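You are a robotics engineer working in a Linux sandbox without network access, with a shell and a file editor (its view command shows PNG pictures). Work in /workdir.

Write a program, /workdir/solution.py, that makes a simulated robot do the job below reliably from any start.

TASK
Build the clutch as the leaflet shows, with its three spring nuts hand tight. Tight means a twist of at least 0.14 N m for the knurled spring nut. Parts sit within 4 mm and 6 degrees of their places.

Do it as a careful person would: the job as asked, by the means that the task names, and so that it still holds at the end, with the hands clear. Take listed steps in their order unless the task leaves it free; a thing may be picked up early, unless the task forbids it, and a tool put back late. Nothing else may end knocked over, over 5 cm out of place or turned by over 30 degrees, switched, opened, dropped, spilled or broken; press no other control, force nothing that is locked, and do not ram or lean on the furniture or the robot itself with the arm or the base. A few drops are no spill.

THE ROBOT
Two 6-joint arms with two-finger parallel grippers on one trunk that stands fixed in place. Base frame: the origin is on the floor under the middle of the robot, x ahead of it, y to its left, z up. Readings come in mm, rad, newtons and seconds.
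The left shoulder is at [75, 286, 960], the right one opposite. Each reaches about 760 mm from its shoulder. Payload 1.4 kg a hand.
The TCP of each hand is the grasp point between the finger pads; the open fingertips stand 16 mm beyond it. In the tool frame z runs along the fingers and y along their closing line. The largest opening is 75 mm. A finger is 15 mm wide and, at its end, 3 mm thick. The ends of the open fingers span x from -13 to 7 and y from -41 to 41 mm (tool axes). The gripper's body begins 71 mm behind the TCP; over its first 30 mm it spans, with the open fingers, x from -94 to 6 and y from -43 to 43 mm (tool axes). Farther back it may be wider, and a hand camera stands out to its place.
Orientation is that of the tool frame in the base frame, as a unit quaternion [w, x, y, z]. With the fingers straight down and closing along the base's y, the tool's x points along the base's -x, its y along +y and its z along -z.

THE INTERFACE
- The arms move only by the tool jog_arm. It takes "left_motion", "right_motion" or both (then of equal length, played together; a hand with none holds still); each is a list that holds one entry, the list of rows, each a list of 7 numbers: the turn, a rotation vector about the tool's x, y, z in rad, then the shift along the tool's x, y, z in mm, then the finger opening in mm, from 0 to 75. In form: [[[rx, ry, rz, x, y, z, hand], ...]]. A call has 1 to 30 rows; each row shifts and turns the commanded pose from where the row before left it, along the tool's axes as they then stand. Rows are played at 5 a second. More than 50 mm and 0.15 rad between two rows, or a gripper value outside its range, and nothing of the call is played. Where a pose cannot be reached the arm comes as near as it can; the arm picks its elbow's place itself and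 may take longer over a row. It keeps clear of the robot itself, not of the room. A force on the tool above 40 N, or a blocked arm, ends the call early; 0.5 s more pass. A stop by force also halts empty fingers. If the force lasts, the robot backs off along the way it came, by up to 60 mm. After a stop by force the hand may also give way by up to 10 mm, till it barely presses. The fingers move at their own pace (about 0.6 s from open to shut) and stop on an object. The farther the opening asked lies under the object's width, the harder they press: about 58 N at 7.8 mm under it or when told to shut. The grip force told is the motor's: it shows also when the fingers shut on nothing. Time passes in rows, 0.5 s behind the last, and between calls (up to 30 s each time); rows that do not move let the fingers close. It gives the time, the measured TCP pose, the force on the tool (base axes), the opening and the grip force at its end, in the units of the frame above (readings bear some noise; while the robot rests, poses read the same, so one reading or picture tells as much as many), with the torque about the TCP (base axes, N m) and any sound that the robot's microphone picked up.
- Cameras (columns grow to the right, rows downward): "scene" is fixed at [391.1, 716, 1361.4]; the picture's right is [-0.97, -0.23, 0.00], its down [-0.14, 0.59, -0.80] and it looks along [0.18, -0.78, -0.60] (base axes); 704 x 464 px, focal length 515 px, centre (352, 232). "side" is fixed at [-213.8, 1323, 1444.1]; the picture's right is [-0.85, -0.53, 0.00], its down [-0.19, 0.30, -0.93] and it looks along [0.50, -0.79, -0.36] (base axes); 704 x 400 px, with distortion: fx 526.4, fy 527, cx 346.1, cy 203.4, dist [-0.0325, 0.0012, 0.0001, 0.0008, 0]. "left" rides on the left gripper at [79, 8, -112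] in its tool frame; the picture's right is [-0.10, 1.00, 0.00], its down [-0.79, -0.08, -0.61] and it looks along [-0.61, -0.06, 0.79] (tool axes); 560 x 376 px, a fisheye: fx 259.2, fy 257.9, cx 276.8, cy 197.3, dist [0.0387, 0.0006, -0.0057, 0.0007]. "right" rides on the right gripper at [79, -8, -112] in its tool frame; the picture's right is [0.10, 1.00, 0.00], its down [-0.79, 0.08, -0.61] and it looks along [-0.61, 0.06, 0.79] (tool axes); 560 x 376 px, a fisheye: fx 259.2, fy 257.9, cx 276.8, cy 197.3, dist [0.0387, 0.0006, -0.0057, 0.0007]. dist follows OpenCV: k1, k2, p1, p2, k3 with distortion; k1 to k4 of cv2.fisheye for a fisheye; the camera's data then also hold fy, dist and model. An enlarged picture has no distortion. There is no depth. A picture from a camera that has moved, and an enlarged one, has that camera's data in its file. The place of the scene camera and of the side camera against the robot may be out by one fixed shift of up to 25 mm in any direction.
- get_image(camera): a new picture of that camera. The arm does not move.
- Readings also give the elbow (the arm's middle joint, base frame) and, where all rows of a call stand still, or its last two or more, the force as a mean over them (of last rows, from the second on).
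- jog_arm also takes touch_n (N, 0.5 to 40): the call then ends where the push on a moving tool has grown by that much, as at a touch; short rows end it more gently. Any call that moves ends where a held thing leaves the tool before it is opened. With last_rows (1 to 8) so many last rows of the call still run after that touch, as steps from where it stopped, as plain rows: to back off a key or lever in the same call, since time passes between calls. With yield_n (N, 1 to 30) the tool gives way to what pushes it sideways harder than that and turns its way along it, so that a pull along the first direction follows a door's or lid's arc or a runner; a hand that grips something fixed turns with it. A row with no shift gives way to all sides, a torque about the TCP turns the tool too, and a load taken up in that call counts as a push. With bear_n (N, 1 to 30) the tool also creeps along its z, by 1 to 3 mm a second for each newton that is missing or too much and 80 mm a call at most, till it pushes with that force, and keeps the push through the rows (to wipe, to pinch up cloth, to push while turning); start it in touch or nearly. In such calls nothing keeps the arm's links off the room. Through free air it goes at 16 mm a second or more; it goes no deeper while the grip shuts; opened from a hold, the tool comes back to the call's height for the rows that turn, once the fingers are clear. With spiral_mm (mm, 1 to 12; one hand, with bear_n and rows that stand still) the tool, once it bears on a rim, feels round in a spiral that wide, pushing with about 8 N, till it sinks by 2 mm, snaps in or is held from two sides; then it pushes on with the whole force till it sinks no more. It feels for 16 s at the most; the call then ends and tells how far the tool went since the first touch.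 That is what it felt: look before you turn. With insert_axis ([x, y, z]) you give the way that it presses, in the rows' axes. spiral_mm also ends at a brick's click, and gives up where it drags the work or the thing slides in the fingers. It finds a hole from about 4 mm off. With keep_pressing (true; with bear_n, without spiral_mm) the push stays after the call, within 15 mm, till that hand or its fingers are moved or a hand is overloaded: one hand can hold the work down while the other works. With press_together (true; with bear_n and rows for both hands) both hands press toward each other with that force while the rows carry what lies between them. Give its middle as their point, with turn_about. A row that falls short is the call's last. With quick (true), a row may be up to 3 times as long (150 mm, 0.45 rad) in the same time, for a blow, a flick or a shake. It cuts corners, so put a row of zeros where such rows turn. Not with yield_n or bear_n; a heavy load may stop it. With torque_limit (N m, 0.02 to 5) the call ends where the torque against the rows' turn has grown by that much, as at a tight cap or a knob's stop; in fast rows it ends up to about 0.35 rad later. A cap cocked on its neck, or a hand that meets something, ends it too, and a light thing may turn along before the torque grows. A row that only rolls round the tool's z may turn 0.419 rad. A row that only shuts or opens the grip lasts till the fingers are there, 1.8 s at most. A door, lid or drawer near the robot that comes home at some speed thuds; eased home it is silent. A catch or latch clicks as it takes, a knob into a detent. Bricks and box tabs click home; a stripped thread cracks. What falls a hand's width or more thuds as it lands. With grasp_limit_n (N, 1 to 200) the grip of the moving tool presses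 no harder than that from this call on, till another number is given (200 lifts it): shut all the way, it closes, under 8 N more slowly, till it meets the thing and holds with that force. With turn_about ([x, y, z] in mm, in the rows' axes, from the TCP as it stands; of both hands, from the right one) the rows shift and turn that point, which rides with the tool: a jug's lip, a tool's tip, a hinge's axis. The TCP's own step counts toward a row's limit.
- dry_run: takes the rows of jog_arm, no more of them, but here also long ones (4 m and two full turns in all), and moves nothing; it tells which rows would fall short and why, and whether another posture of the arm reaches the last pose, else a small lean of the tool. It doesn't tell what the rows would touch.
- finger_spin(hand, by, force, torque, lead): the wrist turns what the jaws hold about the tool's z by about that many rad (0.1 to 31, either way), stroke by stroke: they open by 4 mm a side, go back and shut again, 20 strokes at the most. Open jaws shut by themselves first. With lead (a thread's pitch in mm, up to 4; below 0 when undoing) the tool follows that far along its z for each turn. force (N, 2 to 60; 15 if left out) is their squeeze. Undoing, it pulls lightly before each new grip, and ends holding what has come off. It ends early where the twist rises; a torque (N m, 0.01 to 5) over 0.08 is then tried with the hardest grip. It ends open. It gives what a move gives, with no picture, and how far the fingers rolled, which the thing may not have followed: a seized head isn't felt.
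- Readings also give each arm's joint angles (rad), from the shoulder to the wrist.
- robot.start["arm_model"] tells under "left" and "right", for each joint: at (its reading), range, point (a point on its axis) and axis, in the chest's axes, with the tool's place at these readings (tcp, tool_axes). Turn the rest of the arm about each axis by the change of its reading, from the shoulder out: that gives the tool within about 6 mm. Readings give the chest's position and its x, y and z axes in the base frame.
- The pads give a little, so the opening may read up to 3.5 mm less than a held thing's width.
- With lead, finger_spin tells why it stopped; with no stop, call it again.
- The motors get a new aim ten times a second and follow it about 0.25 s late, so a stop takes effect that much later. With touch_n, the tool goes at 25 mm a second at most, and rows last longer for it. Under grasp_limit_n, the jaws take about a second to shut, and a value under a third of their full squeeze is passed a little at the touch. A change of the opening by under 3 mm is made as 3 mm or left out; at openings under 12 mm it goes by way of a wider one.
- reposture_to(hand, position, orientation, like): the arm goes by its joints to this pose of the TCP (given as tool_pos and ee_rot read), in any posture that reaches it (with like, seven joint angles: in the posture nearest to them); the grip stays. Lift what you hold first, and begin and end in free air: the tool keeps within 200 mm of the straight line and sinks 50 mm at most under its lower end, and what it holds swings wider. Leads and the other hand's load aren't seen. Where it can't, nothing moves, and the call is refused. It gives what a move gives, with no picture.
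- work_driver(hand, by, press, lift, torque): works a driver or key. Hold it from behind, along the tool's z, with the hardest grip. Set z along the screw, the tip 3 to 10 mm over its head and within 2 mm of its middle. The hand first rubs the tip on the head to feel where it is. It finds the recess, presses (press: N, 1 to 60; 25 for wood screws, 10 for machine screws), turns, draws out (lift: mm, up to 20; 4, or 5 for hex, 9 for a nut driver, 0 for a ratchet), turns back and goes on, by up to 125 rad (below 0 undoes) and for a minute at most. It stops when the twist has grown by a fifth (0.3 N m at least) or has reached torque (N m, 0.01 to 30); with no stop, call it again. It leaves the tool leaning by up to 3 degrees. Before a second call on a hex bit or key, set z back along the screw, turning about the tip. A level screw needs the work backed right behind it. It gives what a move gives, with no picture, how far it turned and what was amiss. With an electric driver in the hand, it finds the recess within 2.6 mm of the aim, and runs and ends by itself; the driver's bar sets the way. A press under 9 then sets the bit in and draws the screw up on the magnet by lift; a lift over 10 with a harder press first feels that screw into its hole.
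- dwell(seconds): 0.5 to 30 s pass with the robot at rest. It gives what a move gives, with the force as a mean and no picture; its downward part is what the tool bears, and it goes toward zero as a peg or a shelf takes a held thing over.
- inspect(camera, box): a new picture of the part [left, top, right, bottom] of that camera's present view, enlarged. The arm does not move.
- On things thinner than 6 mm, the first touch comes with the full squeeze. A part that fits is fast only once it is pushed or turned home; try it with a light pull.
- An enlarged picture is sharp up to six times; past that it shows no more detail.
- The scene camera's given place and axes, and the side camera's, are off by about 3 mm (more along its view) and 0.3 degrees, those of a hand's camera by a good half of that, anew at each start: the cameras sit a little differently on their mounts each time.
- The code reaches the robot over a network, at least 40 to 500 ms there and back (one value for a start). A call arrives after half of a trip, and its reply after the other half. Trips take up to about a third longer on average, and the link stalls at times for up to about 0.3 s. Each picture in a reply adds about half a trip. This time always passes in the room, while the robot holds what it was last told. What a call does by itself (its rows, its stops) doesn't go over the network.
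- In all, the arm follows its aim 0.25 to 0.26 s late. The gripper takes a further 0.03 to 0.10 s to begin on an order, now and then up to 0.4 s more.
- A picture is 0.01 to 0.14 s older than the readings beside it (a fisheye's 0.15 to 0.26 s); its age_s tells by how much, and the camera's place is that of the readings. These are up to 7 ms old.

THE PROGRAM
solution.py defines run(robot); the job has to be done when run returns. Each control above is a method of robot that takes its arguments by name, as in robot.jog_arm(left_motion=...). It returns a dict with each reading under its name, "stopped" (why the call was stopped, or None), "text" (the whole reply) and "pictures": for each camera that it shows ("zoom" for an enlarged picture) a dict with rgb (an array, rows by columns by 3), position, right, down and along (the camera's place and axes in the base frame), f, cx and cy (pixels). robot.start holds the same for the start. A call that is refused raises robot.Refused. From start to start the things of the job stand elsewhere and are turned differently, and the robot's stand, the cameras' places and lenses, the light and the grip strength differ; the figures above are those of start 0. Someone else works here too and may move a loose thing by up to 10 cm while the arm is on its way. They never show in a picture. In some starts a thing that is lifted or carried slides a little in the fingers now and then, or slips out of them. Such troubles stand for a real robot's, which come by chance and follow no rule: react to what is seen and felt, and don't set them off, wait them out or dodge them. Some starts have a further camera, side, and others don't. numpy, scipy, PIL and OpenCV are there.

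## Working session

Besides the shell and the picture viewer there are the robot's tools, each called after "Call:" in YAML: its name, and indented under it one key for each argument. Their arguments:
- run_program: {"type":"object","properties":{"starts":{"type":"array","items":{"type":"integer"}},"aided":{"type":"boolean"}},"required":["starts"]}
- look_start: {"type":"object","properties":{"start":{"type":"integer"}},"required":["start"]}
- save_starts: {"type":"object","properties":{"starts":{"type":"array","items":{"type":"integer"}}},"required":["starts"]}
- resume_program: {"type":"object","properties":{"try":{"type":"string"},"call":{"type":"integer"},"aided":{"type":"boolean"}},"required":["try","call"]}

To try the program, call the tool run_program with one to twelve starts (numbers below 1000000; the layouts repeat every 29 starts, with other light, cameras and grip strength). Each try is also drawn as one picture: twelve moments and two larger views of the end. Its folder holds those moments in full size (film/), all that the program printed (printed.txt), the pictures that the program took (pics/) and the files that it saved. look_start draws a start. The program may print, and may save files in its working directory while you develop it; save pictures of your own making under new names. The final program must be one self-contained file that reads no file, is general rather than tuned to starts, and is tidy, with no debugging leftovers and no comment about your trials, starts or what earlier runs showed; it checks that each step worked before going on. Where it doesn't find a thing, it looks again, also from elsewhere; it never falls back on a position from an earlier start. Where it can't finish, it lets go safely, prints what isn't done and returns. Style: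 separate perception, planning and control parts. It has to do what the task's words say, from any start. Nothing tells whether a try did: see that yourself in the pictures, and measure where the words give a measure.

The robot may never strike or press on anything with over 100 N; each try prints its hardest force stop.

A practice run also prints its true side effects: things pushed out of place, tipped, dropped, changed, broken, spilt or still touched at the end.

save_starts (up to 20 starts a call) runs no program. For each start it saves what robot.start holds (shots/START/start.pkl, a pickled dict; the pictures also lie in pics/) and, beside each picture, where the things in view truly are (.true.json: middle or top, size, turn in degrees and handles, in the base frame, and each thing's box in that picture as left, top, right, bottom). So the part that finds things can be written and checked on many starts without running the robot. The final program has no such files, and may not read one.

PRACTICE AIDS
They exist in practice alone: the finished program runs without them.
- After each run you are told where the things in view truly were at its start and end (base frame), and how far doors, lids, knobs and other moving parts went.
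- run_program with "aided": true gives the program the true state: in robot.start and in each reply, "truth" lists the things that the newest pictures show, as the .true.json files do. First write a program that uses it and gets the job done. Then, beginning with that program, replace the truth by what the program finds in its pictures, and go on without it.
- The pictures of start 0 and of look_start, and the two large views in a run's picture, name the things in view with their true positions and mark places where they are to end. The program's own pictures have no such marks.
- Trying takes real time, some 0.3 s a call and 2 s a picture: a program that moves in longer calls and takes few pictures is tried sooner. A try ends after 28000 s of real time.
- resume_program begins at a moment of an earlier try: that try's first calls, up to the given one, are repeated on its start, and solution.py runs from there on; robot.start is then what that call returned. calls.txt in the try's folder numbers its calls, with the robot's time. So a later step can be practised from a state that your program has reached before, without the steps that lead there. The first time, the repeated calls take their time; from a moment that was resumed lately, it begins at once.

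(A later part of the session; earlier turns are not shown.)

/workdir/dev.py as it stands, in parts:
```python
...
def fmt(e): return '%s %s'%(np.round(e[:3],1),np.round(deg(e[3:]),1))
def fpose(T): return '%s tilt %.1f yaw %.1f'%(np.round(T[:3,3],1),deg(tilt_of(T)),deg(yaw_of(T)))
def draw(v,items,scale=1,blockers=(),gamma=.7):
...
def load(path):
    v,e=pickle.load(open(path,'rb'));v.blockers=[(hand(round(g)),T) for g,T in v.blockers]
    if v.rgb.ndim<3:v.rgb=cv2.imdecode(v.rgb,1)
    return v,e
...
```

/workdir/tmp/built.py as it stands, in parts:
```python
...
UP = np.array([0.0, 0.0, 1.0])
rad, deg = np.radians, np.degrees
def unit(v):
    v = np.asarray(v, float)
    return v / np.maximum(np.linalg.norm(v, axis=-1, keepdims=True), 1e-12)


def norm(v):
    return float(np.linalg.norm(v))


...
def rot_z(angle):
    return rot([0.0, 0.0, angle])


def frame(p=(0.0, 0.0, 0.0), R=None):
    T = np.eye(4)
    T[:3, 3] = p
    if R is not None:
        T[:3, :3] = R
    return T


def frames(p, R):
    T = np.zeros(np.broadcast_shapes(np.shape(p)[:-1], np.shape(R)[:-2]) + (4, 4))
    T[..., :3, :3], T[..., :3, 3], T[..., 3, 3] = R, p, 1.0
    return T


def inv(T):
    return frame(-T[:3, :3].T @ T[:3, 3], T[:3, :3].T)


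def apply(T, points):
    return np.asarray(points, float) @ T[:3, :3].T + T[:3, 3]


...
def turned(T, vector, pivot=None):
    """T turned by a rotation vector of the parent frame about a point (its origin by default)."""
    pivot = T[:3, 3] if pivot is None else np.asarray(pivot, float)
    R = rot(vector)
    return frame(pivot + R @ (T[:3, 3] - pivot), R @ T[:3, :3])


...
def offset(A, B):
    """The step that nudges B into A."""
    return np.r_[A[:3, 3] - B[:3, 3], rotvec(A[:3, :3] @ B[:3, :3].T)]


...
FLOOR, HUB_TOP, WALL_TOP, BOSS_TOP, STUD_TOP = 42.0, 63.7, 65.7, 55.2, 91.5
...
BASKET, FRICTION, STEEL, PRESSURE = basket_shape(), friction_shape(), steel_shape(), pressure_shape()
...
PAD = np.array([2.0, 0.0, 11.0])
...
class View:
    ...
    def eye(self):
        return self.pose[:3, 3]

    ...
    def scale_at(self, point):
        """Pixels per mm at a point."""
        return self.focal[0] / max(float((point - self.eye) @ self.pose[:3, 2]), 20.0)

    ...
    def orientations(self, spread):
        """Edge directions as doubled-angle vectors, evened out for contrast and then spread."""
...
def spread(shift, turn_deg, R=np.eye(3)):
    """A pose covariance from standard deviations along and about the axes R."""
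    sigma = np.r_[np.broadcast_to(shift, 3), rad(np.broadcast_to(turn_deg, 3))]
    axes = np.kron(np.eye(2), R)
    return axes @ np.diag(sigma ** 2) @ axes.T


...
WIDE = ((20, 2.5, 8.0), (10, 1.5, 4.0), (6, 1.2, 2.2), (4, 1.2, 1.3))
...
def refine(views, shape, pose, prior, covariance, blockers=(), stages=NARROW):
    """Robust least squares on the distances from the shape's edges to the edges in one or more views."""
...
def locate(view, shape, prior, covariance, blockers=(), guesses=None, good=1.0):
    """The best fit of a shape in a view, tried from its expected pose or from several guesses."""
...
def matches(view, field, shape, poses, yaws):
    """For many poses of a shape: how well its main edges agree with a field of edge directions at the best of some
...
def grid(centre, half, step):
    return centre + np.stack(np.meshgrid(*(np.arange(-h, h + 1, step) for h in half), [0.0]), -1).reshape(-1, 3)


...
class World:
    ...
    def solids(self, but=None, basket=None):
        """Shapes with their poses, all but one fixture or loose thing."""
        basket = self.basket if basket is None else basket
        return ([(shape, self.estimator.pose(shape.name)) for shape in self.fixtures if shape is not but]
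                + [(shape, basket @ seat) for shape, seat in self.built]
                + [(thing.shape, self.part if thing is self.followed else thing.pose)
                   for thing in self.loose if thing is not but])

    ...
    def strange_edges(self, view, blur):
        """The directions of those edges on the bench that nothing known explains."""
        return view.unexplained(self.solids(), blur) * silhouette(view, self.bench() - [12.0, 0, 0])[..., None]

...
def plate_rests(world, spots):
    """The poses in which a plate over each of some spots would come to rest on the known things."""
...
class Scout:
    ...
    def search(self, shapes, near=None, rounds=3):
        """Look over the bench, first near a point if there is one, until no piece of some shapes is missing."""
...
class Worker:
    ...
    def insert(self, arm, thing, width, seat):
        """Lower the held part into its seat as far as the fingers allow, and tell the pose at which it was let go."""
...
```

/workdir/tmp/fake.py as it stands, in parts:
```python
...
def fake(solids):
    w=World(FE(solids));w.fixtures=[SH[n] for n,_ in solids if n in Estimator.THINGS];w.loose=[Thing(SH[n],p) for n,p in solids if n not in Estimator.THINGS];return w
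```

View /workdir/tmp/m.png

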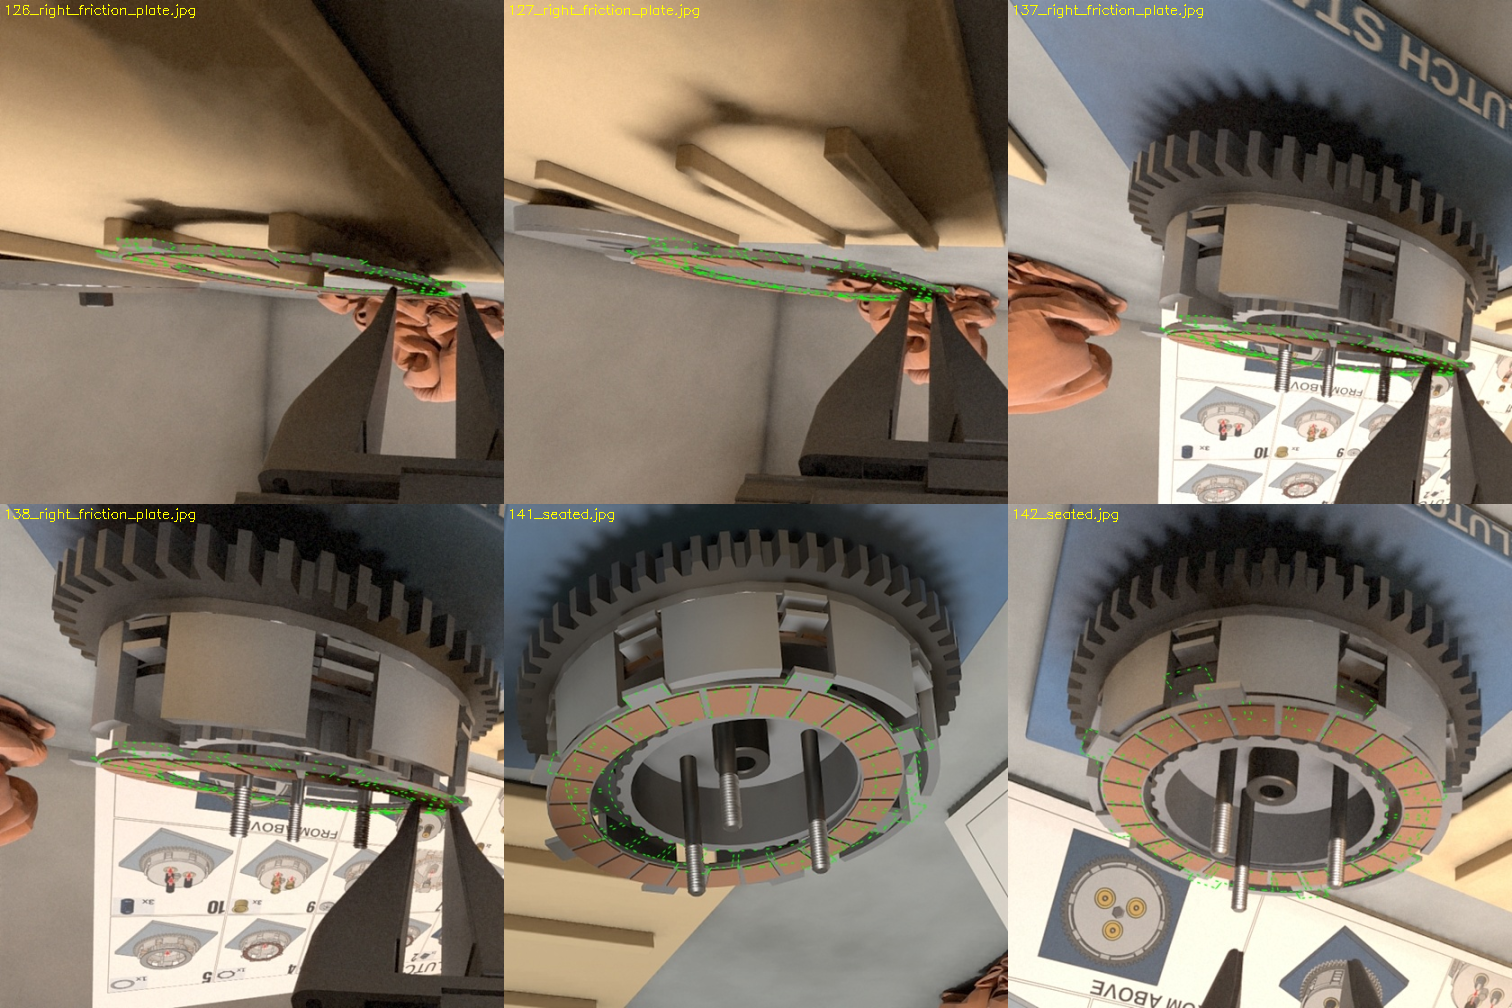

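```bash
cd /workdir && python3 - <<'E'
import glob,re
rows=[]
for f in sorted(glob.glob('/workdir/runs/03[0246]_*/log.txt')):
    L=open(f).read().split('\n'); cur=None
    for l in L:
        if 'MOVE' in l:
            cur=None
            if ' plate' in l:
                m=re.search(r'MOVE (\w+).* (left|right) cost ([\d.]+) pitch (\d+) rest (\S+)',l)
                cur=dict(run=f[14:27].replace('_start','_').rstrip('/'),k=m.group(1)[:4],arm=m.group(2)[0],cost=float(m.group(3)),p=int(m.group(4)),rest=m.group(5)!='False',w=[],o=[],t=[],grip='',inh='');rows.append(cur)
        if cur:
            if ' grip ' in l: cur['grip']=' '.join(l.split()[3:4]+l.split()[-1:])
            if 'in hand' in l: cur['inh']=l.split('in hand')[1]
            m=re.search(r'#\d+ (left|right) plate q ([\d.]+)',l)
            if m and cur['inh']: (cur['o'] if m.group(1)[0]==cur['arm'] else cur['w']).append(m.group(2)[1:])
            if 'TROUBLE' in l: cur['t'].append(l.split('TROUBLE')[1][:45])
            if 'CHECKPOINT' in l: cur=None
print(len(rows))
for r in rows:
    if r['t'] or r['cost']>3.2 or (r['w'] and min(r['w'])<'.50') or 'True' in r['grip']:
        print(r['run'],r['k'],r['arm'],r['cost'],r['p'],'rest'*r['rest'],r['grip'],r['inh'],'own',*r['o'][:4],'wit',*r['w'][:4],r['t'])
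import collections
c=collections.defaultdict(lambda:[0,0])
for r in rows:
    c[r['k'],r['p']//10*10][0]+=1;c[r['k'],r['p']//10*10][1]+=bool(r['t'])
print(sorted(c.items()))
E
```

```text
189
030_232 fric l 3.61 50  10.70 False  [ 1.1 -2.5 -0.9] [-2.   0.4 -2.7] own .70 .72 .72 .73 wit .79 .77 []
030_232 fric r 3.43 45  10.50 False  own wit [' the friction plate slipped out of the right ']
030_233 fric l 3.42 45  12.30 False  [ 1.3  0.2 -2. ] [1.1 0.1 0.4] own .75 .71 .72 wit .77 .78 []
030_236 fric l 3.65 50  10.80 False  [-2.8 -1.1 -2.8] [ 0.9  1.2 -2.2] own .67 .73 .73 .74 wit .79 .79 []
030_236 fric r 5.01 55  10.50 True  [-3.7  1.3 -1.1] [ 0.1 -0.6  0.4] own .79 .78 .78 wit .74 .79 []
032_293 fric l 3.32 40  10.60 False  [-2.8 -3.5  2.1] [-2.5 -0.1 -4.4] own .73 .75 .74 wit .76 .77 []
032_297 fric l 3.51 50  10.50 False  [ 0.3 -1.5  0.7] [-0.4  0.2 -1.5] own .70 .73 .72 wit .76 .78 []
032_298 fric l 3.26 35  12.40 False  [ 0.7  0.1 -2.9] [ 1.7 -0.   1.9] own .71 .70 .72 wit .79 .79 []
032_302 fric l 3.56 50  10.50 False  [-2.5  1.4  0.9] [-0.5  0.2 -0.3] own .72 .73 .74 .76 wit .79 .80 []
032_302 pres r 0.47 40  14.80 False  [ 0.5 -0.1 -1.4] [ 0.5 -0.5  0.3] own .52 .76 .80 .80 wit .56 [' the pressure plate has met something ']
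032_305 fric l 3.38 45  10.50 False  [ 3.2  1.1 -3.3] [3.4 0.3 3.6] own .71 .74 .73 .74 wit .76 .78 []
032_305 fric r 3.13 55  10.50 True  [-1.   1.5 -2.3] [0.9 0.2 0.5] own .79 .78 .79 wit .71 .77 []
032_311 fric l 3.53 50  12.30 False  [-0.7 -0.3 -1.7] [ 1.  -0.3  0.5] own .86 .85 .80 wit [' the friction plate slipped out of the left h']
032_312 fric l 3.38 55  12.40 False  [-2.2  1.3 -0.9] [-0.4  1.   0.7] own .84 .82 .84 wit .75 .76 []
032_312 fric r 3.55 40  10.60 True  [-4.2  0.5  3.4] [-4.5 -0.2 -5.7] own .72 .71 .71 wit .67 .71 []
032_314 fric l 3.23 40  11.00 False  [-0.5  0.3 -6.6] [ 3.5 -1.5  4.1] own .72 .74 .77 wit .77 .78 []
032_316 fric l 3.27 40  12.50 False  [ 0.3  0.1 -2.3] [ 1.4 -0.2  1.4] own .71 .71 .74 wit .78 .77 []
032_317 fric l 3.29 40  10.50 False  [ 3.1  0.7 -2.6] [ 3.8 -0.3  4.8] own .70 .73 .73 .73 wit .78 .80 []
034_1470 fric l 3.22 35  12.30 False  [ 1.3 -0.  -1.5] [ 1.5 -0.   1.4] own .71 .70 .71 wit .80 .82 []
034_1470 fric r 3.46 45  10.70 False  [-0.6  3.  -3.6] [3.  1.3 3.1] own .66 .71 .70 wit .74 .77 []
034_1478 fric l 3.23 30  12.20 False  [ 1.3 -0.1 -2.9] [1.4 0.  1.4] own .71 .71 .74 wit .79 .79 []
036_1470 fric l 3.23 35  12.10 False  [ 1.   0.1 -3.1] [ 2.2 -0.1  2.6] own .70 .69 .69 .72 wit .81 .81 []
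036_1470 stee l 1.73 35  11.70 False  own wit [' the steel plate slipped out of the left hand']
036_1470 fric r 3.48 45  10.70 False  [ 0.   0.3 -2.5] [ 5.8 -0.3  5.3] own .70 .69 .69 .71 wit .75 .75 []
036_2034 fric l 3.65 50  10.60 False  [ 1.3  1.4 -0.8] [-0.2  0.3  0.9] own .75 .73 .74 .75 wit .66 .78 []
036_2034 fric r 4.95 55  10.60 True  [-1.8 -0.7  4.6] [-0.7 -2.4  1.4] own .66 .64 .62 .62 wit .34 .35 [' the friction plate is not in its seat ']
036_2049 fric l 3.3 50  13.20 False  [ 0.8 -0.  -0.9] [0.7 0.4 1.2] own .68 .74 .75 wit .77 .78 []
036_2051 fric l 3.53 50  10.60 False  [ 0.7  1.  -0.1] [ 0.6 -0.2  1.3] own .73 .73 .73 .73 wit .77 .75 []
036_2051 fric r 3.16 55  13.20 False  own wit [' the friction plate slipped out of the right ']
036_2055 fric l 4.28 55  10.50 True  [-0.3  0.6 -1.6] [ 0.7  0.2 -2.4] own .76 .76 .81 .79 wit .48 .78 []
036_2055 fric r 3.2 50  10.70 True  own wit [' the friction plate slipped out of the right ']
036_2055 pres r 0.58 49  15.00 False  [ 0.4 -0.1  0.3] [ 0.1 -0.1  0. ] own .81 .80 .81 wit [' the pressure plate slipped out of the right ']
036_2055 pres r 0.59 49  15.00 False  own wit [' the pressure plate slipped out of the right ']
036_2056 fric l 3.29 40  12.20 False  [ 2.8  1.1 -3. ] [4.  0.2 5. ] own .73 .75 .75 wit .78 .78 []
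036_2900 fric l 3.64 50  10.50 False  [ 0.6 -2.3 -0.4] [-0.7  0.3 -1.8] own .73 .74 .76 wit .71 .72 []
036_2900 fric r 3.44 45  10.50 False  [ 6.2  0.5 -1.3] [3.7 0.5 4.8] own .86 .85 .81 wit [' the friction plate slipped out of the right ']
036_2904 fric l 3.63 50  10.70 False  [ 1.2  0.9 -0.9] [ 0.6 -0.   1.1] own .74 .70 .73 .74 wit .64 .75 []
036_2904 fric r 4.95 55  10.70 True  [ 0.2  1.9 -2.1] [ 0.3 -0.6  0.9] own .68 .67 .66 .70 wit .65 .77 []
036_2912 fric l 3.58 50  12.90 False  [-0.1 -0.3 -2.8] [0.5 1.7 0.6] own .74 .70 .70 wit .79 .78 []
036_2920 fric l 3.26 35  12.20 False  [ 1.6 -0.  -1.1] [0.8 0.  1.3] own .73 .71 .73 wit .79 .81 []
036_2920 stee l 1.74 35  11.80 False  own wit [' the steel plate slipped out of the left hand']
036_2920 fric r 3.51 45  10.70 False  own wit [' the friction plate slipped out of the right ']
036_2920 fric r 3.3 45  10.70 False  [-1.  -3.4  3.5] [-3.1  0.7 -3.6] own .64 .69 .68 .69 wit .77 .80 []
036_2925 fric l 4.28 55  10.80 True  [-1.  -0.2 -3. ] [-1.1  0.  -1.8] own .77 .80 .82 wit .74 .80 []
036_2925 fric r 3.21 50  10.50 True  [-1.   2.9 -1.3] [-0.2  0.2  1.9] own .66 .62 .69 .70 wit .66 .72 []
[(('fric', 10), [2, 0]), (('fric', 20), [2, 0]), (('fric', 30), [20, 0]), (('fric', 40), [43, 3]), (('fric', 50), [29, 4]), (('pres', 20), [1, 0]), (('pres', 30), [5, 0]), (('pres', 40), [19, 3]), (('pres', 50), [4, 0]), (('pres', 60), [2, 0]), (('stee', 10), [4, 0]), (('stee', 20), [2, 0]), (('stee', 30), [12, 2]), (('stee', 40), [15, 0]), (('stee', 50), [29, 0])]
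```

```bash
cd /workdir && for r in 030_start232 036_start2051 036_start2055 036_start2900 036_start2920 036_start1470; do echo == $r; grep -B9 -m2 "TROUBLE the \(friction\|steel\) plate slipped" runs/$r/log.txt | grep -v "travel\|^--" | cut -c1-190; done
```

```text
== 030_start232
 404 c234 #126 right plate q 0.78 396 innov [ 0.6 -1.   0.4] [ 0.  -0.1 -0.2] sur 0
 407 c236 #127 right plate q 0.76 373 innov [-0.1 -0.6 -0.2] [0.1 0.1 0.1] sur 1
 409 c237   settle 1 [ 0.6 -1.6 -0.9] [ 0.3  0.  -0.1] -> [ 0.2  0.2 -0.2] [-0.3 -0.   0.1] press -0.8 
 413 c240   lower 0.2,0.2,-14.2/-1 -0.2,-0.5,-10.5/1 0.5,-0.0,-4.9/-0 -0.6,0.4,-0.4/0 turn [ 0.1 -0.1  0. ]
 413 c241 #128 right plate q 0.77 336 innov [0.4 0.8 1. ] [ 0.1 -0.1  0.1] sur 6
 418 c244   settle 3 [-0.3  1.1  0.5] [ 0.2 -0.1  0.1] -> [0.2 0.4 0.9] [-0.2 -0.2  0. ] press -4.3 
 420 c245 grip 10.50 expected 13.50 False
 422 c246 !! jog_arm stopped in row 7 (right hand): the held thing left the tool; the commanded pose is now the measured one
 422 c246   gap 10.50 0.00
 424 c247 TROUBLE the friction plate slipped out of the right hand 
== 036_start2051
 243 c156 #92 right plate q 0.76 396 innov [ 1.6 -2.4  0.8] [ 0.4 -0.1 -0.1] sur 2
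 245 c158 #93 right plate q 0.78 335 innov [ 0.8 -0.5 -0.4] [ 0.1  0.  -0. ] sur 2
 246 c159   settle 1 [ 1.2 -1.9 -1.6] [-0.1  0.1 -0.1] -> [ 0.2 -0.6 -0.7] [0.1 0.1 0.2] press -0.9 
 252 c164   lower 0.2,-0.6,-16.2/-1 1.3,-1.8,-13.9/2 0.5,1.8,-5.8/-1 0.4,1.1,-0.9/-1 -1.8,-0.5,-1.4/0 -0.5,-0.3,0.2/0 turn [-0.   0.1 -0. ]
 252 c165 #94 right plate q 0.81 62 innov [ 0.6 -0.4 -2. ] [-0.  -0.  -0.1] sur 17
 253 c166   settle 1 [ 0.2 -0.8 -1.7] [-0.1  0.1 -0.1] -> [ 0.4  0.  -0.4] [-0.   0.  -0.1] press 0.2 
 255 c167 grip 13.20 expected 13.50 False
 258 c168 !! jog_arm stopped in row 9 (right hand): the held thing left the tool; the commanded pose is now the measured one
 258 c168   gap 13.20 0.00
 259 c169 TROUBLE the friction plate slipped out of the right hand 
== 036_start2055
 393 c236 #127 right plate q 0.72 320 innov [0.1 0.3 0.4] [ 0.3 -0.1  0.1] sur 3
 393 c236   settle 0 [-0.7 -0.4 -0.5] [ 0.1 -0.1  0. ] -> [-0.7 -0.4 -0.5] [ 0.1 -0.1  0. ] press 0.0 
 398 c239   lower -0.7,-0.4,-10.0/0 -0.3,0.4,-6.7/2 -0.0,-0.2,-0.7/1 0.4,0.1,0.6/-0 turn [ 0.1 -0.2  0.1]
 398 c240 #128 right plate q 0.71 256 innov [-0.  -0.4  0.2] [ 0.1  0.1 -0. ] sur 1
 398 c240   settle 0 [ 0.4 -0.2  0.8] [ 0.1 -0.2  0. ] -> [ 0.4 -0.2  0.8] [ 0.1 -0.2  0. ] press -0.1 
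 400 c241   lower 0.0,0.0,-3.0/-0 0.5,-0.3,-0.4/-1 turn [ 0.  -0.1 -0. ]
 402 c242 grip 10.70 expected 13.50 True
 405 c243 !! jog_arm stopped in row 9 (right hand): the held thing left the tool; the commanded pose is now the measured one
 405 c243   gap 10.70 0.00
 406 c244 TROUBLE the friction plate slipped out of the right hand 
== 036_start2900
 348 c253 #128 right plate q 0.72 338 innov [-0.2  1.8 -0. ] [ 0.2 -0.   0.2] sur 2
 356 c261   settle 8 [-0.1  1.6 -0.5] [0.2 0.  0.2] -> [ 0.5  0.6 -0. ] [0.1 0.  0. ] press -7.6 
 358 c262 grip 10.50 expected 13.50 False
 361 c264 #129 right plate q 0.63 341 innov [-2.7 -4.4  0.4] [-0.2  0.8 -6. ] sur 13
 361 c264 in hand [ 6.2  0.5 -1.3] [3.7 0.5 4.8]
 361 c264 placing [ 0.  -0.  69.7] tilt 0.0 yaw 45.0 pitch 46 cost 1.29
 366 c266 !! jog_arm stopped in row 6 (right hand): the held thing left the tool; the commanded pose is now the measured one
 366 c266   gap 10.50 0.00
 367 c267 TROUBLE the friction plate slipped out of the right hand 
== 036_start2920
 266 c170 #94 left plate q 0.80 240 innov [ 0.9 -0.5 -0. ] [-0.  -0.1 -0. ] sur 0
 268 c172 #95 left plate q 0.82 227 innov [ 0.2 -0.9 -0.2] [-0. -0. -0.] sur 1
 270 c173   settle 1 [-0.8 -0.6 -2.7] [-0.2  0.2  0.1] -> [-0.4 -0.2 -0.5] [-0.2  0.2  0.1] press -0.1 
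 273 c176   lower -0.4,-0.2,-15.0/-0 0.4,0.1,-7.9/-2 0.4,-0.6,-3.3/-2 0.2,-0.3,-0.1/-2 turn [ 0.2 -0.1  0. ]
 273 c177 #96 left plate q 0.80 216 innov [-0.1  0.3  0.4] [-0.  -0.1  0. ] sur 1
 273 c177   settle 0 [ 0.2 -0.1  0.2] [ 0.2 -0.1  0. ] -> [ 0.2 -0.1  0.2] [ 0.2 -0.1  0. ] press -1.7 
 275 c178 grip 11.80 expected 13.00 False
 277 c179 !! jog_arm stopped in row 6 (left hand): the held thing left the tool; the commanded pose is now the measured one
 277 c179   gap 11.80 0.40
 278 c180 TROUBLE the steel plate slipped out of the left hand 
 352 c233 #123 right plate q 0.76 396 innov [ 0.3 -0.9  0.1] [ 0.  -0.1 -0.1] sur 0
 354 c235 #124 right plate q 0.73 372 innov [ 0.2 -0.5 -0.3] [0.2 0.  0. ] sur 3
 355 c236   settle 1 [-0.1 -1.3 -1.7] [0.1 0.2 0.1] -> [ 0.3  0.4 -1. ] [ 0.2 -0.3  0.2] press -0.5 
 360 c240   lower 0.3,0.4,-15.0/-0 -0.3,0.2,-9.2/-1 -0.5,0.2,-4.6/-1 0.4,0.9,-1.3/0 0.5,0.2,2.2/-2 turn [-0.  -0.2  0.1]
 360 c241 #125 right plate q 0.76 330 innov [-0.   0.7  0. ] [ 0.2 -0.   0.1] sur 2
 361 c242   settle 1 [0.4 0.8 2.3] [ 0.1 -0.3  0.2] -> [-1.  -0.   0.1] [ 0.2  0.  -0.2] press -1.5 
 363 c243 grip 10.70 expected 13.50 False
 365 c244 !! jog_arm stopped in row 7 (right hand): the held thing left the tool; the commanded pose is now the measured one
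 365 c244   gap 10.70 0.00
 366 c245 TROUBLE the friction plate slipped out of the right hand 
== 036_start1470
 245 c167 #94 left plate q 0.80 240 innov [ 1.1 -0.1 -0.2] [ 0.  -0.1 -0.1] sur 0
 247 c169 #95 left plate q 0.81 228 innov [-0.1 -0.6 -0.1] [ 0. -0.  0.] sur 1
 249 c171   settle 2 [-1.6 -0.7 -3.2] [ 0.   0.1 -0.2] -> [ 0.2 -0.1  1.6] [ 0.  -0.2  0.1] press -2.2 
 252 c174   lower 0.2,-0.1,-12.9/-2 0.6,0.2,-6.2/-4 -0.2,0.6,-3.3/-2 -0.2,0.4,0.8/-3 turn [0.1 0.  0.2]
 252 c175 #96 left plate q 0.79 218 innov [-0.1 -1.1 -0.2] [-0.   0.  -0.1] sur 1
 252 c175   settle 0 [-0.3 -0.6  0.6] [0.1 0.1 0.1] -> [-0.3 -0.6  0.6] [0.1 0.1 0.1] press -2.6 
 254 c176 grip 11.70 expected 13.00 False
 256 c177 !! jog_arm stopped in row 9 (left hand): the held thing left the tool; the commanded pose is now the measured one
 256 c177   gap 11.70 0.00
 257 c178 TROUBLE the steel plate slipped out of the left hand 
```

```bash
cd /workdir && sed -n 1,200p dev.py | grep -n "def \|pickle" ; sed -n '/^def keep/,/^def /p' dev.py; ls runs/036_start2034/views | grep "^1[23]" | tr '\n' ' '; ls tmp/*.py | tr '\n' ' '
```

```text
2:import sys,pickle,json,time,os,traceback
8:def log(*a):
15:def fmt(e): return '%s %s'%(np.round(e[:3],1),np.round(deg(e[3:]),1))
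16:def fpose(T): return '%s tilt %.1f yaw %.1f'%(np.round(T[:3,3],1),deg(tilt_of(T)),deg(yaw_of(T)))
17:def draw(v,items,scale=1,blockers=(),gamma=.7):
27:def snap(name,v,items=(),**k):
31:def keep(name,v,**extra):
33:    rgb=v.rgb;v.rgb=cv2.imencode('.png',rgb)[1];pickle.dump((v,extra),open(f'views/{name}.pkl','wb'));v.cache=c;v.blockers=b;v.rgb=rgb
34:def load(path):
35:    v,e=pickle.load(open(path,'rb'));v.blockers=[(hand(round(g)),T) for g,T in v.blockers]
38:def truth_pose(t): return frame([*t['centre'][:2],t['foot_top_z'][0]],rot_z(rad(t['yaw'])))
40:def replied(tool,r):
46:def tell(what,world,thing,pose=None):
58:def replied(tool,r):
63:class _P(pickle.Pickler):
64:    def persistent_id(s,o):
68:class _U(pickle.Unpickler):
69:    def persistent_load(s,p): return ROBOT[0] if p[0]=='robot' else SH[p[1]] if p[0]=='shape' else hand(p[1])
70:def checkpoint(job,name):
75:def restore(path):
def keep(name,v,**extra):
    os.makedirs('views',exist_ok=True);c=v.cache;v.cache={};b=v.blockers;v.blockers=[(s.gap,T) for s,T in b]
    rgb=v.rgb;v.rgb=cv2.imencode('.png',rgb)[1];pickle.dump((v,extra),open(f'views/{name}.pkl','wb'));v.cache=c;v.blockers=b;v.rgb=rgb
def load(path):
123_right.pkl 124_right.pkl 125_right.pkl 126_right.pkl 127_right.pkl 129_right.pkl 131_left.pkl 133_right.pkl 135_left.pkl 137_right.pkl 138_right.pkl tmp/batch130.py tmp/batch130b.py tmp/built.py tmp/c1470.py tmp/cal.py tmp/cams.py tmp/chk.py tmp/cs.py tmp/ct.py tmp/dev_old.py tmp/e1.py tmp/e2.py tmp/e3.py tmp/e_control_old.py tmp/er.py tmp/exp28.py tmp/fake.py tmp/fall.py tmp/fitpic.py tmp/fp.py tmp/gather.py tmp/ident.py tmp/ip.py tmp/ip2.py tmp/lay.py tmp/lean.py tmp/lift.py tmp/main_solution.py tmp/mdl0.py tmp/mdl1.py tmp/mdl2.py tmp/mdl3.py tmp/mdl4.py tmp/mdl5.py tmp/mdl6.py tmp/mdl7.py tmp/mdl8.py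 tmp/mdl9.py tmp/nf.py tmp/nf2.py tmp/none.py tmp/none2.py tmp/o2.py tmp/ortho.py tmp/p120.py tmp/p4.py tmp/pf2.py tmp/plantest.py tmp/ply.py tmp/probefit.py tmp/pt2.py tmp/se.py tmp/se2.py tmp/st.py tmp/states.py tmp/stress.py tmp/sur.py tmp/t.py tmp/tight.py tmp/v1.py tmp/v141.py tmp/x_tight.py tmp/yawtest.py tmp/yawtest2.py 
```

```bash
cd /workdir && sed -n 34,37p dev.py; cat > tmp/w1.py <<'E'
import sys,glob,time; sys.path.insert(0,'/workdir'); sys.path.insert(0,'/workdir/src')
from j_job import *
import dev
R='runs/036_start2034/views/'
ims=[]
for a,b in(('131_left','129_right'),('135_left','133_right')):
    v,e=dev.load(R+a+'.pkl');o,eo=dev.load(R+b+'.pkl');S=FRICTION;P=e['expected'];sol=e['solids']
    fits=[locate(v,S,P,spread(8,8),sol,[P@frame(R=rot_z(rad(y)))]) for y in range(-20,21,4)]
    f=max(fits,key=lambda f:f.quality)
    print(a,'q',e['q'],'best %.2f'%f.quality,fmt(offset(f.pose,P)),'held pad',np.round(apply(inv(P),apply(e['held'],PAD)),1),np.round(apply(inv(f.pose),apply(e['held'],PAD)),1))
    g=refine([o],S,f.pose,f.pose,spread(1,1),sol);print(' own',eo['q'],'at the true pose %.2f'%g.quality,fmt(offset(g.pose,f.pose)),'facing',unit(o.eye-P[:3,3])@P[:3,2])
    ims+=[dev.draw(v,[(S,f.pose)]),dev.draw(o,[(S,g.pose)])]
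for n in('127_right','126_right'):
    o,eo=dev.load(R+n+'.pkl');P=eo['pose'];pad=apply(eo['held'],PAD) if eo['held'] is not None else P[:3,3]
    print(n,eo['q'],[('%d:%.2f/%.0f'%(y,f.quality,deg(offset(f.pose,P)[5]))) for y in range(-12,13,3) for f in [refine([o],S,turned(P,rad(y)*UP,pad),P,spread(6,6),eo['solids'])]])
cv2.imwrite('tmp/m.png',np.hstack([cv2.resize(i,(480,480)) for i in ims]))
E
python3 tmp/w1.py
```

```text
def load(path):
    v,e=pickle.load(open(path,'rb'));v.blockers=[(hand(round(g)),T) for g,T in v.blockers]
    if v.rgb.ndim<3:v.rgb=cv2.imdecode(v.rgb,1)
    return v,eTraceback (most recent call last):
  File "/workdir/tmp/w1.py", line 8, in <module>
    fits=[locate(v,S,P,spread(8,8),sol,[P@frame(R=rot_z(rad(y)))]) for y in range(-20,21,4)]
          ~~~~~~^^^^^^^^^^^^^^^^^^^^^^^^^^^^^^^^^^^^^^^^^^^^^^^^^^
  File "/workdir/src/c_vision.py", line 218, in locate
    slid = slide(view, shape, guess, reach, blockers)[0]
           ~~~~~^^^^^^^^^^^^^^^^^^^^^^^^^^^^^^^^^^^^^
  File "/workdir/src/c_vision.py", line 159, in slide
    points, tangents = view.outline(shape, pose, blockers, coarse_only=True)
                       ~~~~~~~~~~~~^^^^^^^^^^^^^^^^^^^^^^^^^^^^^^^^^^^^^^^^^
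  File "/workdir/src/c_vision.py", line 106, in outline
    seen[seen] = ~self.hidden(world[seen], [(shape, pose), *blockers])
                  ~~~~~~~~~~~^^^^^^^^^^^^^^^^^^^^^^^^^^^^^^^^^^^^^^^^^
  File "/workdir/src/c_vision.py", line 89, in hidden
    out[~out] = shape.hides(apply(back, points[~out]), apply(back, self.eye))
                ^^^^^^^^^^^
AttributeError: 'str' object has no attribute 'hides'
```

View /workdir/tmp/m.png

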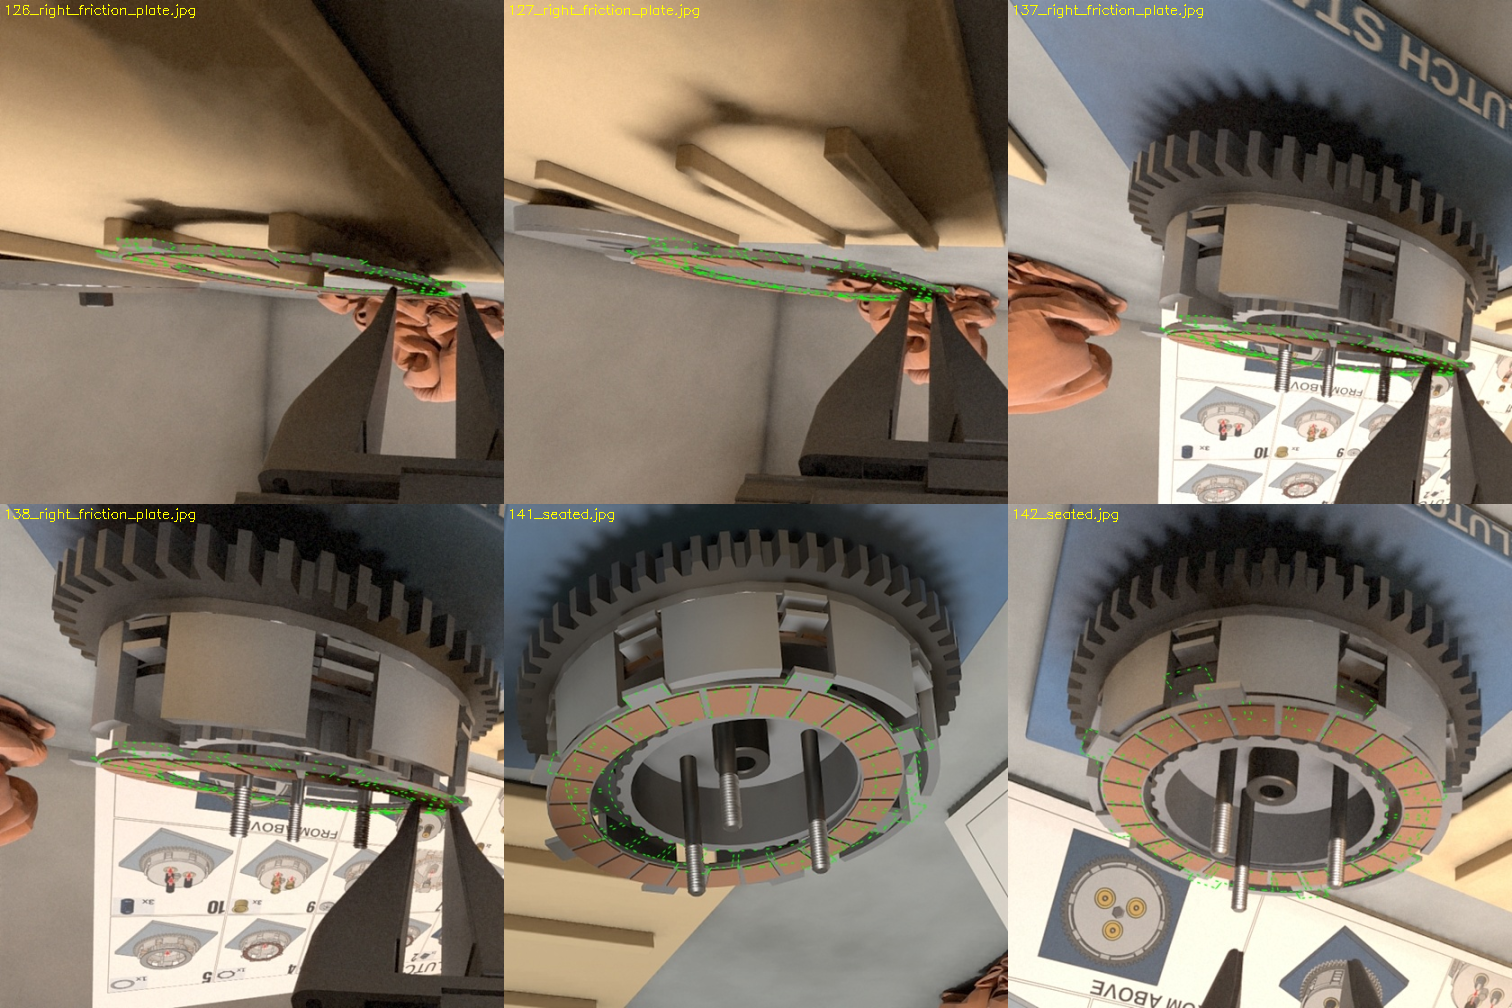

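```bash
cd /workdir && sed -i "s/^R=/_l=dev.load\ndef _l2(p):\n    v,e=_l(p);e['solids']=[(dev.SH[n],T) for n,T in e['solids']];return v,e\ndev.load=_l2\nR=/" tmp/w1.py && python3 tmp/w1.py
```

```text
131_left q 0.34028333816174156 best 0.77 [-7.  -1.   2.8] [-1.5  1.  37.2] held pad [14.7 48.8  7.4] [42.  23.   5.7]
 own 0.6635597561534156 at the true pose 0.71 [ 0.5 -0.9 -0.2] [ 0.3 -0.4  0.6] facing 0.13279845715624314
135_left q 0.3521912009702897 best 0.78 [-6.8 -0.7  2.8] [-1.6  0.5 -7.8] held pad [14.9 48.9  7.4] [13.2 46.   5.5]
 own 0.6373720795192931 at the true pose 0.69 [ 0.5 -1.3 -0.5] [-0.  -0.3  0.6] facing 0.1338323920793468
127_right 0.7150486039911182 ['-12:0.71/-11', '-9:0.70/-9', '-6:0.70/-4', '-3:0.70/-1', '0:0.72/0', '3:0.71/6', '6:0.72/10', '9:0.69/3', '12:0.71/3']
126_right 0.6565715873796933 ['-12:0.62/-3', '-9:0.67/1', '-6:0.68/2', '-3:0.68/4', '0:0.69/3', '3:0.65/7', '6:0.65/9', '9:0.65/8', '12:0.68/8']
```

```bash
cd /workdir && cat tmp/fp.py | head -40; ls runs/*/views/fallen*_0.pkl | wc -l; cat > tmp/w2.py <<'E'
import sys,glob,time; sys.path.insert(0,'/workdir'); sys.path.insert(0,'/workdir/src');sys.path.insert(0,'/workdir/tmp')
from j_job import *
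import dev,fake
print(open('tmp/fake.py').read())
E
python3 tmp/w2.py
```

```text
import sys,glob,time;sys.path.insert(0,'/workdir/tmp')
from fake import *
import h_look,types
from h_look import Scout
def test(path):
    v,e=load(path);w=fake(e['solids']);t=time.time();out=[]
    h_look.log=lambda *a:out.append('%s:%.2f'%(a[1].astype(int).tolist(),a[2]) if a[0]=='rims' else '>%s %.2f t%.0f;'%(a[3] and a[3][:3],a[2],float(a[4].split('tilt')[1].split()[0]) if a[4] else 0))
    h_look.keep=lambda *a,**k:0
    s=Scout(types.SimpleNamespace(zoom=lambda *a:v),w);s.find_plates(types.SimpleNamespace(name=v.camera),v,e['centre'],e['radius'])
    print(path.split('start')[1].replace('/views',''),'%.0fs'%(time.time()-t),*out,flush=True)
if __name__=='__main__':
    for p in sys.argv[1:]:test(p)
10
import sys; sys.path.insert(0,'/workdir'); sys.path.insert(0,'/workdir/src')
from e_world import *
class FE:
    def __init__(s,solids): s.p=dict(solids)
    def pose(s,n): return s.p[n]
    def camera(s,v): return v.pose
def fake(solids):
    w=World(FE(solids));w.fixtures=[SH[n] for n,_ in solids if n in Estimator.THINGS];w.loose=[Thing(SH[n],p) for n,p in solids if n not in Estimator.THINGS];return w
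```

```bash
cd /workdir && ls runs/*/views/fallen*_0.pkl; cat > tmp/w2.py <<'E'
import sys,glob,time; sys.path.insert(0,'/workdir/tmp')
from fake import *
T=frame([659,43,805.7],rot_z(rad(-44)))
for n in (327,374,432):
    V=[load(f'runs/036_start2034/views/fallen{n}_{i}.pkl') for i in range(3)];e=V[0][1];V=[v for v,_ in V];w=fake(e['solids']);B=w.basket
    ins=[t for t in w.loose if norm((t.pose-B)[:2,3])<5];w.built=[(t.shape,inv(B)@t.pose) for t in ins];w.loose=[t for t in w.loose if t not in ins]
    G=B@inv(frame([665,45,740],rot_z(rad(-82))))@T
    f=refine(V,FRICTION,G,G,spread(2,2),w.solids(),WIDE);print('truth q',f.quality,f.count,fpose(inv(B)@f.pose))
    rests=plate_rests(w,grid(B[:3,3],(124,124),4.0));d=np.linalg.norm((rests-f.pose)[:,:2,3],axis=1)
    for i in np.argsort(d)[:4]:print('  rest',fpose(inv(B)@rests[i]))
    for v in V:
        for nm,field in(('strange',w.strange_edges(v,1.5*v.scale_at(B[:3,3]))),('all',v.orientations(1.5*v.scale_at(B[:3,3])))):
            yaws=np.arange(0,FRICTION.period,rad(7.5))
            s,p=matches(v,field,FRICTION,rests,yaws)
            top=frames(grid(B[:3,3]+WALL_TOP*UP,(20,20),2.0),np.eye(3))
            s2,p2=matches(v,field,FRICTION,top,np.arange(0,FRICTION.period,rad(3)))
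            print('  ',nm,'best rest %.3f'%s.max(),'near %.3f'%s[d<5].max(),'top %.3f'%s2.max(),fpose(inv(B)@p2[s2.argmax()]))
E
python3 tmp/w2.py
```

```text
runs/031_start910/views/fallen422_0.pkl
runs/031_start911/views/fallen359_0.pkl
runs/031_start914/views/fallen426_0.pkl
runs/031_start915/views/fallen445_0.pkl
runs/036_start2034/views/fallen327_0.pkl
runs/036_start2034/views/fallen374_0.pkl
runs/036_start2034/views/fallen432_0.pkl
runs/036_start2034/views/fallen506_0.pkl
runs/036_start2034/views/fallen559_0.pkl
runs/036_start2034/views/fallen601_0.pkl
truth q 0.7054503815515851 1055 [ 1.3 -6.  65.3] tilt 1.7 yaw 37.7
  rest [ 3.4 -4.5 65. ] tilt 1.6 yaw 81.6
  rest [-0.6 -4.  64.8] tilt 1.4 yaw 81.6
  rest [ 2.8 -8.5 65.3] tilt 1.8 yaw 81.6
  rest [-1.2 -7.9 65.2] tilt 1.8 yaw 81.6
   strange best rest 0.070 near 0.016 top 0.022 [-12.2  -0.2  65.7] tilt 0.0 yaw 81.6
   all best rest 0.125 near 0.124 top 0.140 [ 1.1 -6.2 65.7] tilt 0.0 yaw 96.6
   strange best rest 0.071 near 0.016 top 0.046 [-18.7 -17.5  65.7] tilt 0.0 yaw 81.6
   all best rest 0.151 near 0.151 top 0.180 [ 1.1 -6.2 65.7] tilt 0.0 yaw 81.6
   strange best rest 0.068 near 0.012 top 0.013 [ 3.1 -6.5 65.7] tilt 0.0 yaw 96.6
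   all best rest 0.146 near 0.142 top 0.175 [-0.9 -5.9 65.7] tilt 0.0 yaw 84.6
truth q 0.7111031757305113 1049 [ 1.2 -6.2 65.4] tilt 1.6 yaw 37.8
  rest [ 3.4 -4.5 65. ] tilt 1.6 yaw 81.6
  rest [-0.6 -4.  64.8] tilt 1.4 yaw 81.6
  rest [ 2.8 -8.5 65.3] tilt 1.8 yaw 81.6
  rest [-1.2 -7.9 65.2] tilt 1.8 yaw 81.6
   strange best rest 0.072 near 0.016 top 0.021 [ 16.9 -22.7  65.7] tilt 0.0 yaw 84.6
   all best rest 0.127 near 0.113 top 0.123 [ 1.1 -6.2 65.7] tilt 0.0 yaw 99.6
   strange best rest 0.069 near 0.017 top 0.042 [-18.8 -17.4  65.7] tilt 0.0 yaw 81.6
   all best rest 0.141 near 0.141 top 0.171 [ 1.1 -6.2 65.7] tilt 0.0 yaw 81.6
   strange best rest 0.053 near 0.010 top 0.011 [ 5.1 -6.8 65.7] tilt 0.0 yaw 108.6
   all best rest 0.138 near 0.136 top 0.207 [ 1.1 -6.2 65.7] tilt 0.0 yaw 84.6
truth q 0.7181598661380831 1058 [ 1.  -6.1 65.4] tilt 1.7 yaw 37.8
  rest [-0.6 -4.  64.8] tilt 1.4 yaw 81.6
  rest [ 3.4 -4.5 65. ] tilt 1.6 yaw 81.6
  rest [-1.2 -7.9 65.2] tilt 1.8 yaw 81.6
  rest [ 2.8 -8.5 65.3] tilt 1.8 yaw 81.6
   strange best rest 0.071 near 0.025 top 0.024 [  5.3 -19.   65.7] tilt 0.0 yaw 123.6
   all best rest 0.136 near 0.136 top 0.144 [ 1.1 -6.2 65.7] tilt 0.0 yaw 96.6
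   strange best rest 0.069 near 0.010 top 0.024 [-15.9 -11.8  65.7] tilt 0.0 yaw 105.6
   all best rest 0.150 near 0.150 top 0.197 [ 1.1 -6.2 65.7] tilt 0.0 yaw 84.6
   strange best rest 0.077 near 0.022 top 0.026 [ 17.2 -20.7  65.7] tilt 0.0 yaw 111.6
   all best rest 0.132 near 0.132 top 0.133 [ 0.8 -8.2 65.7] tilt 0.0 yaw 81.6
```

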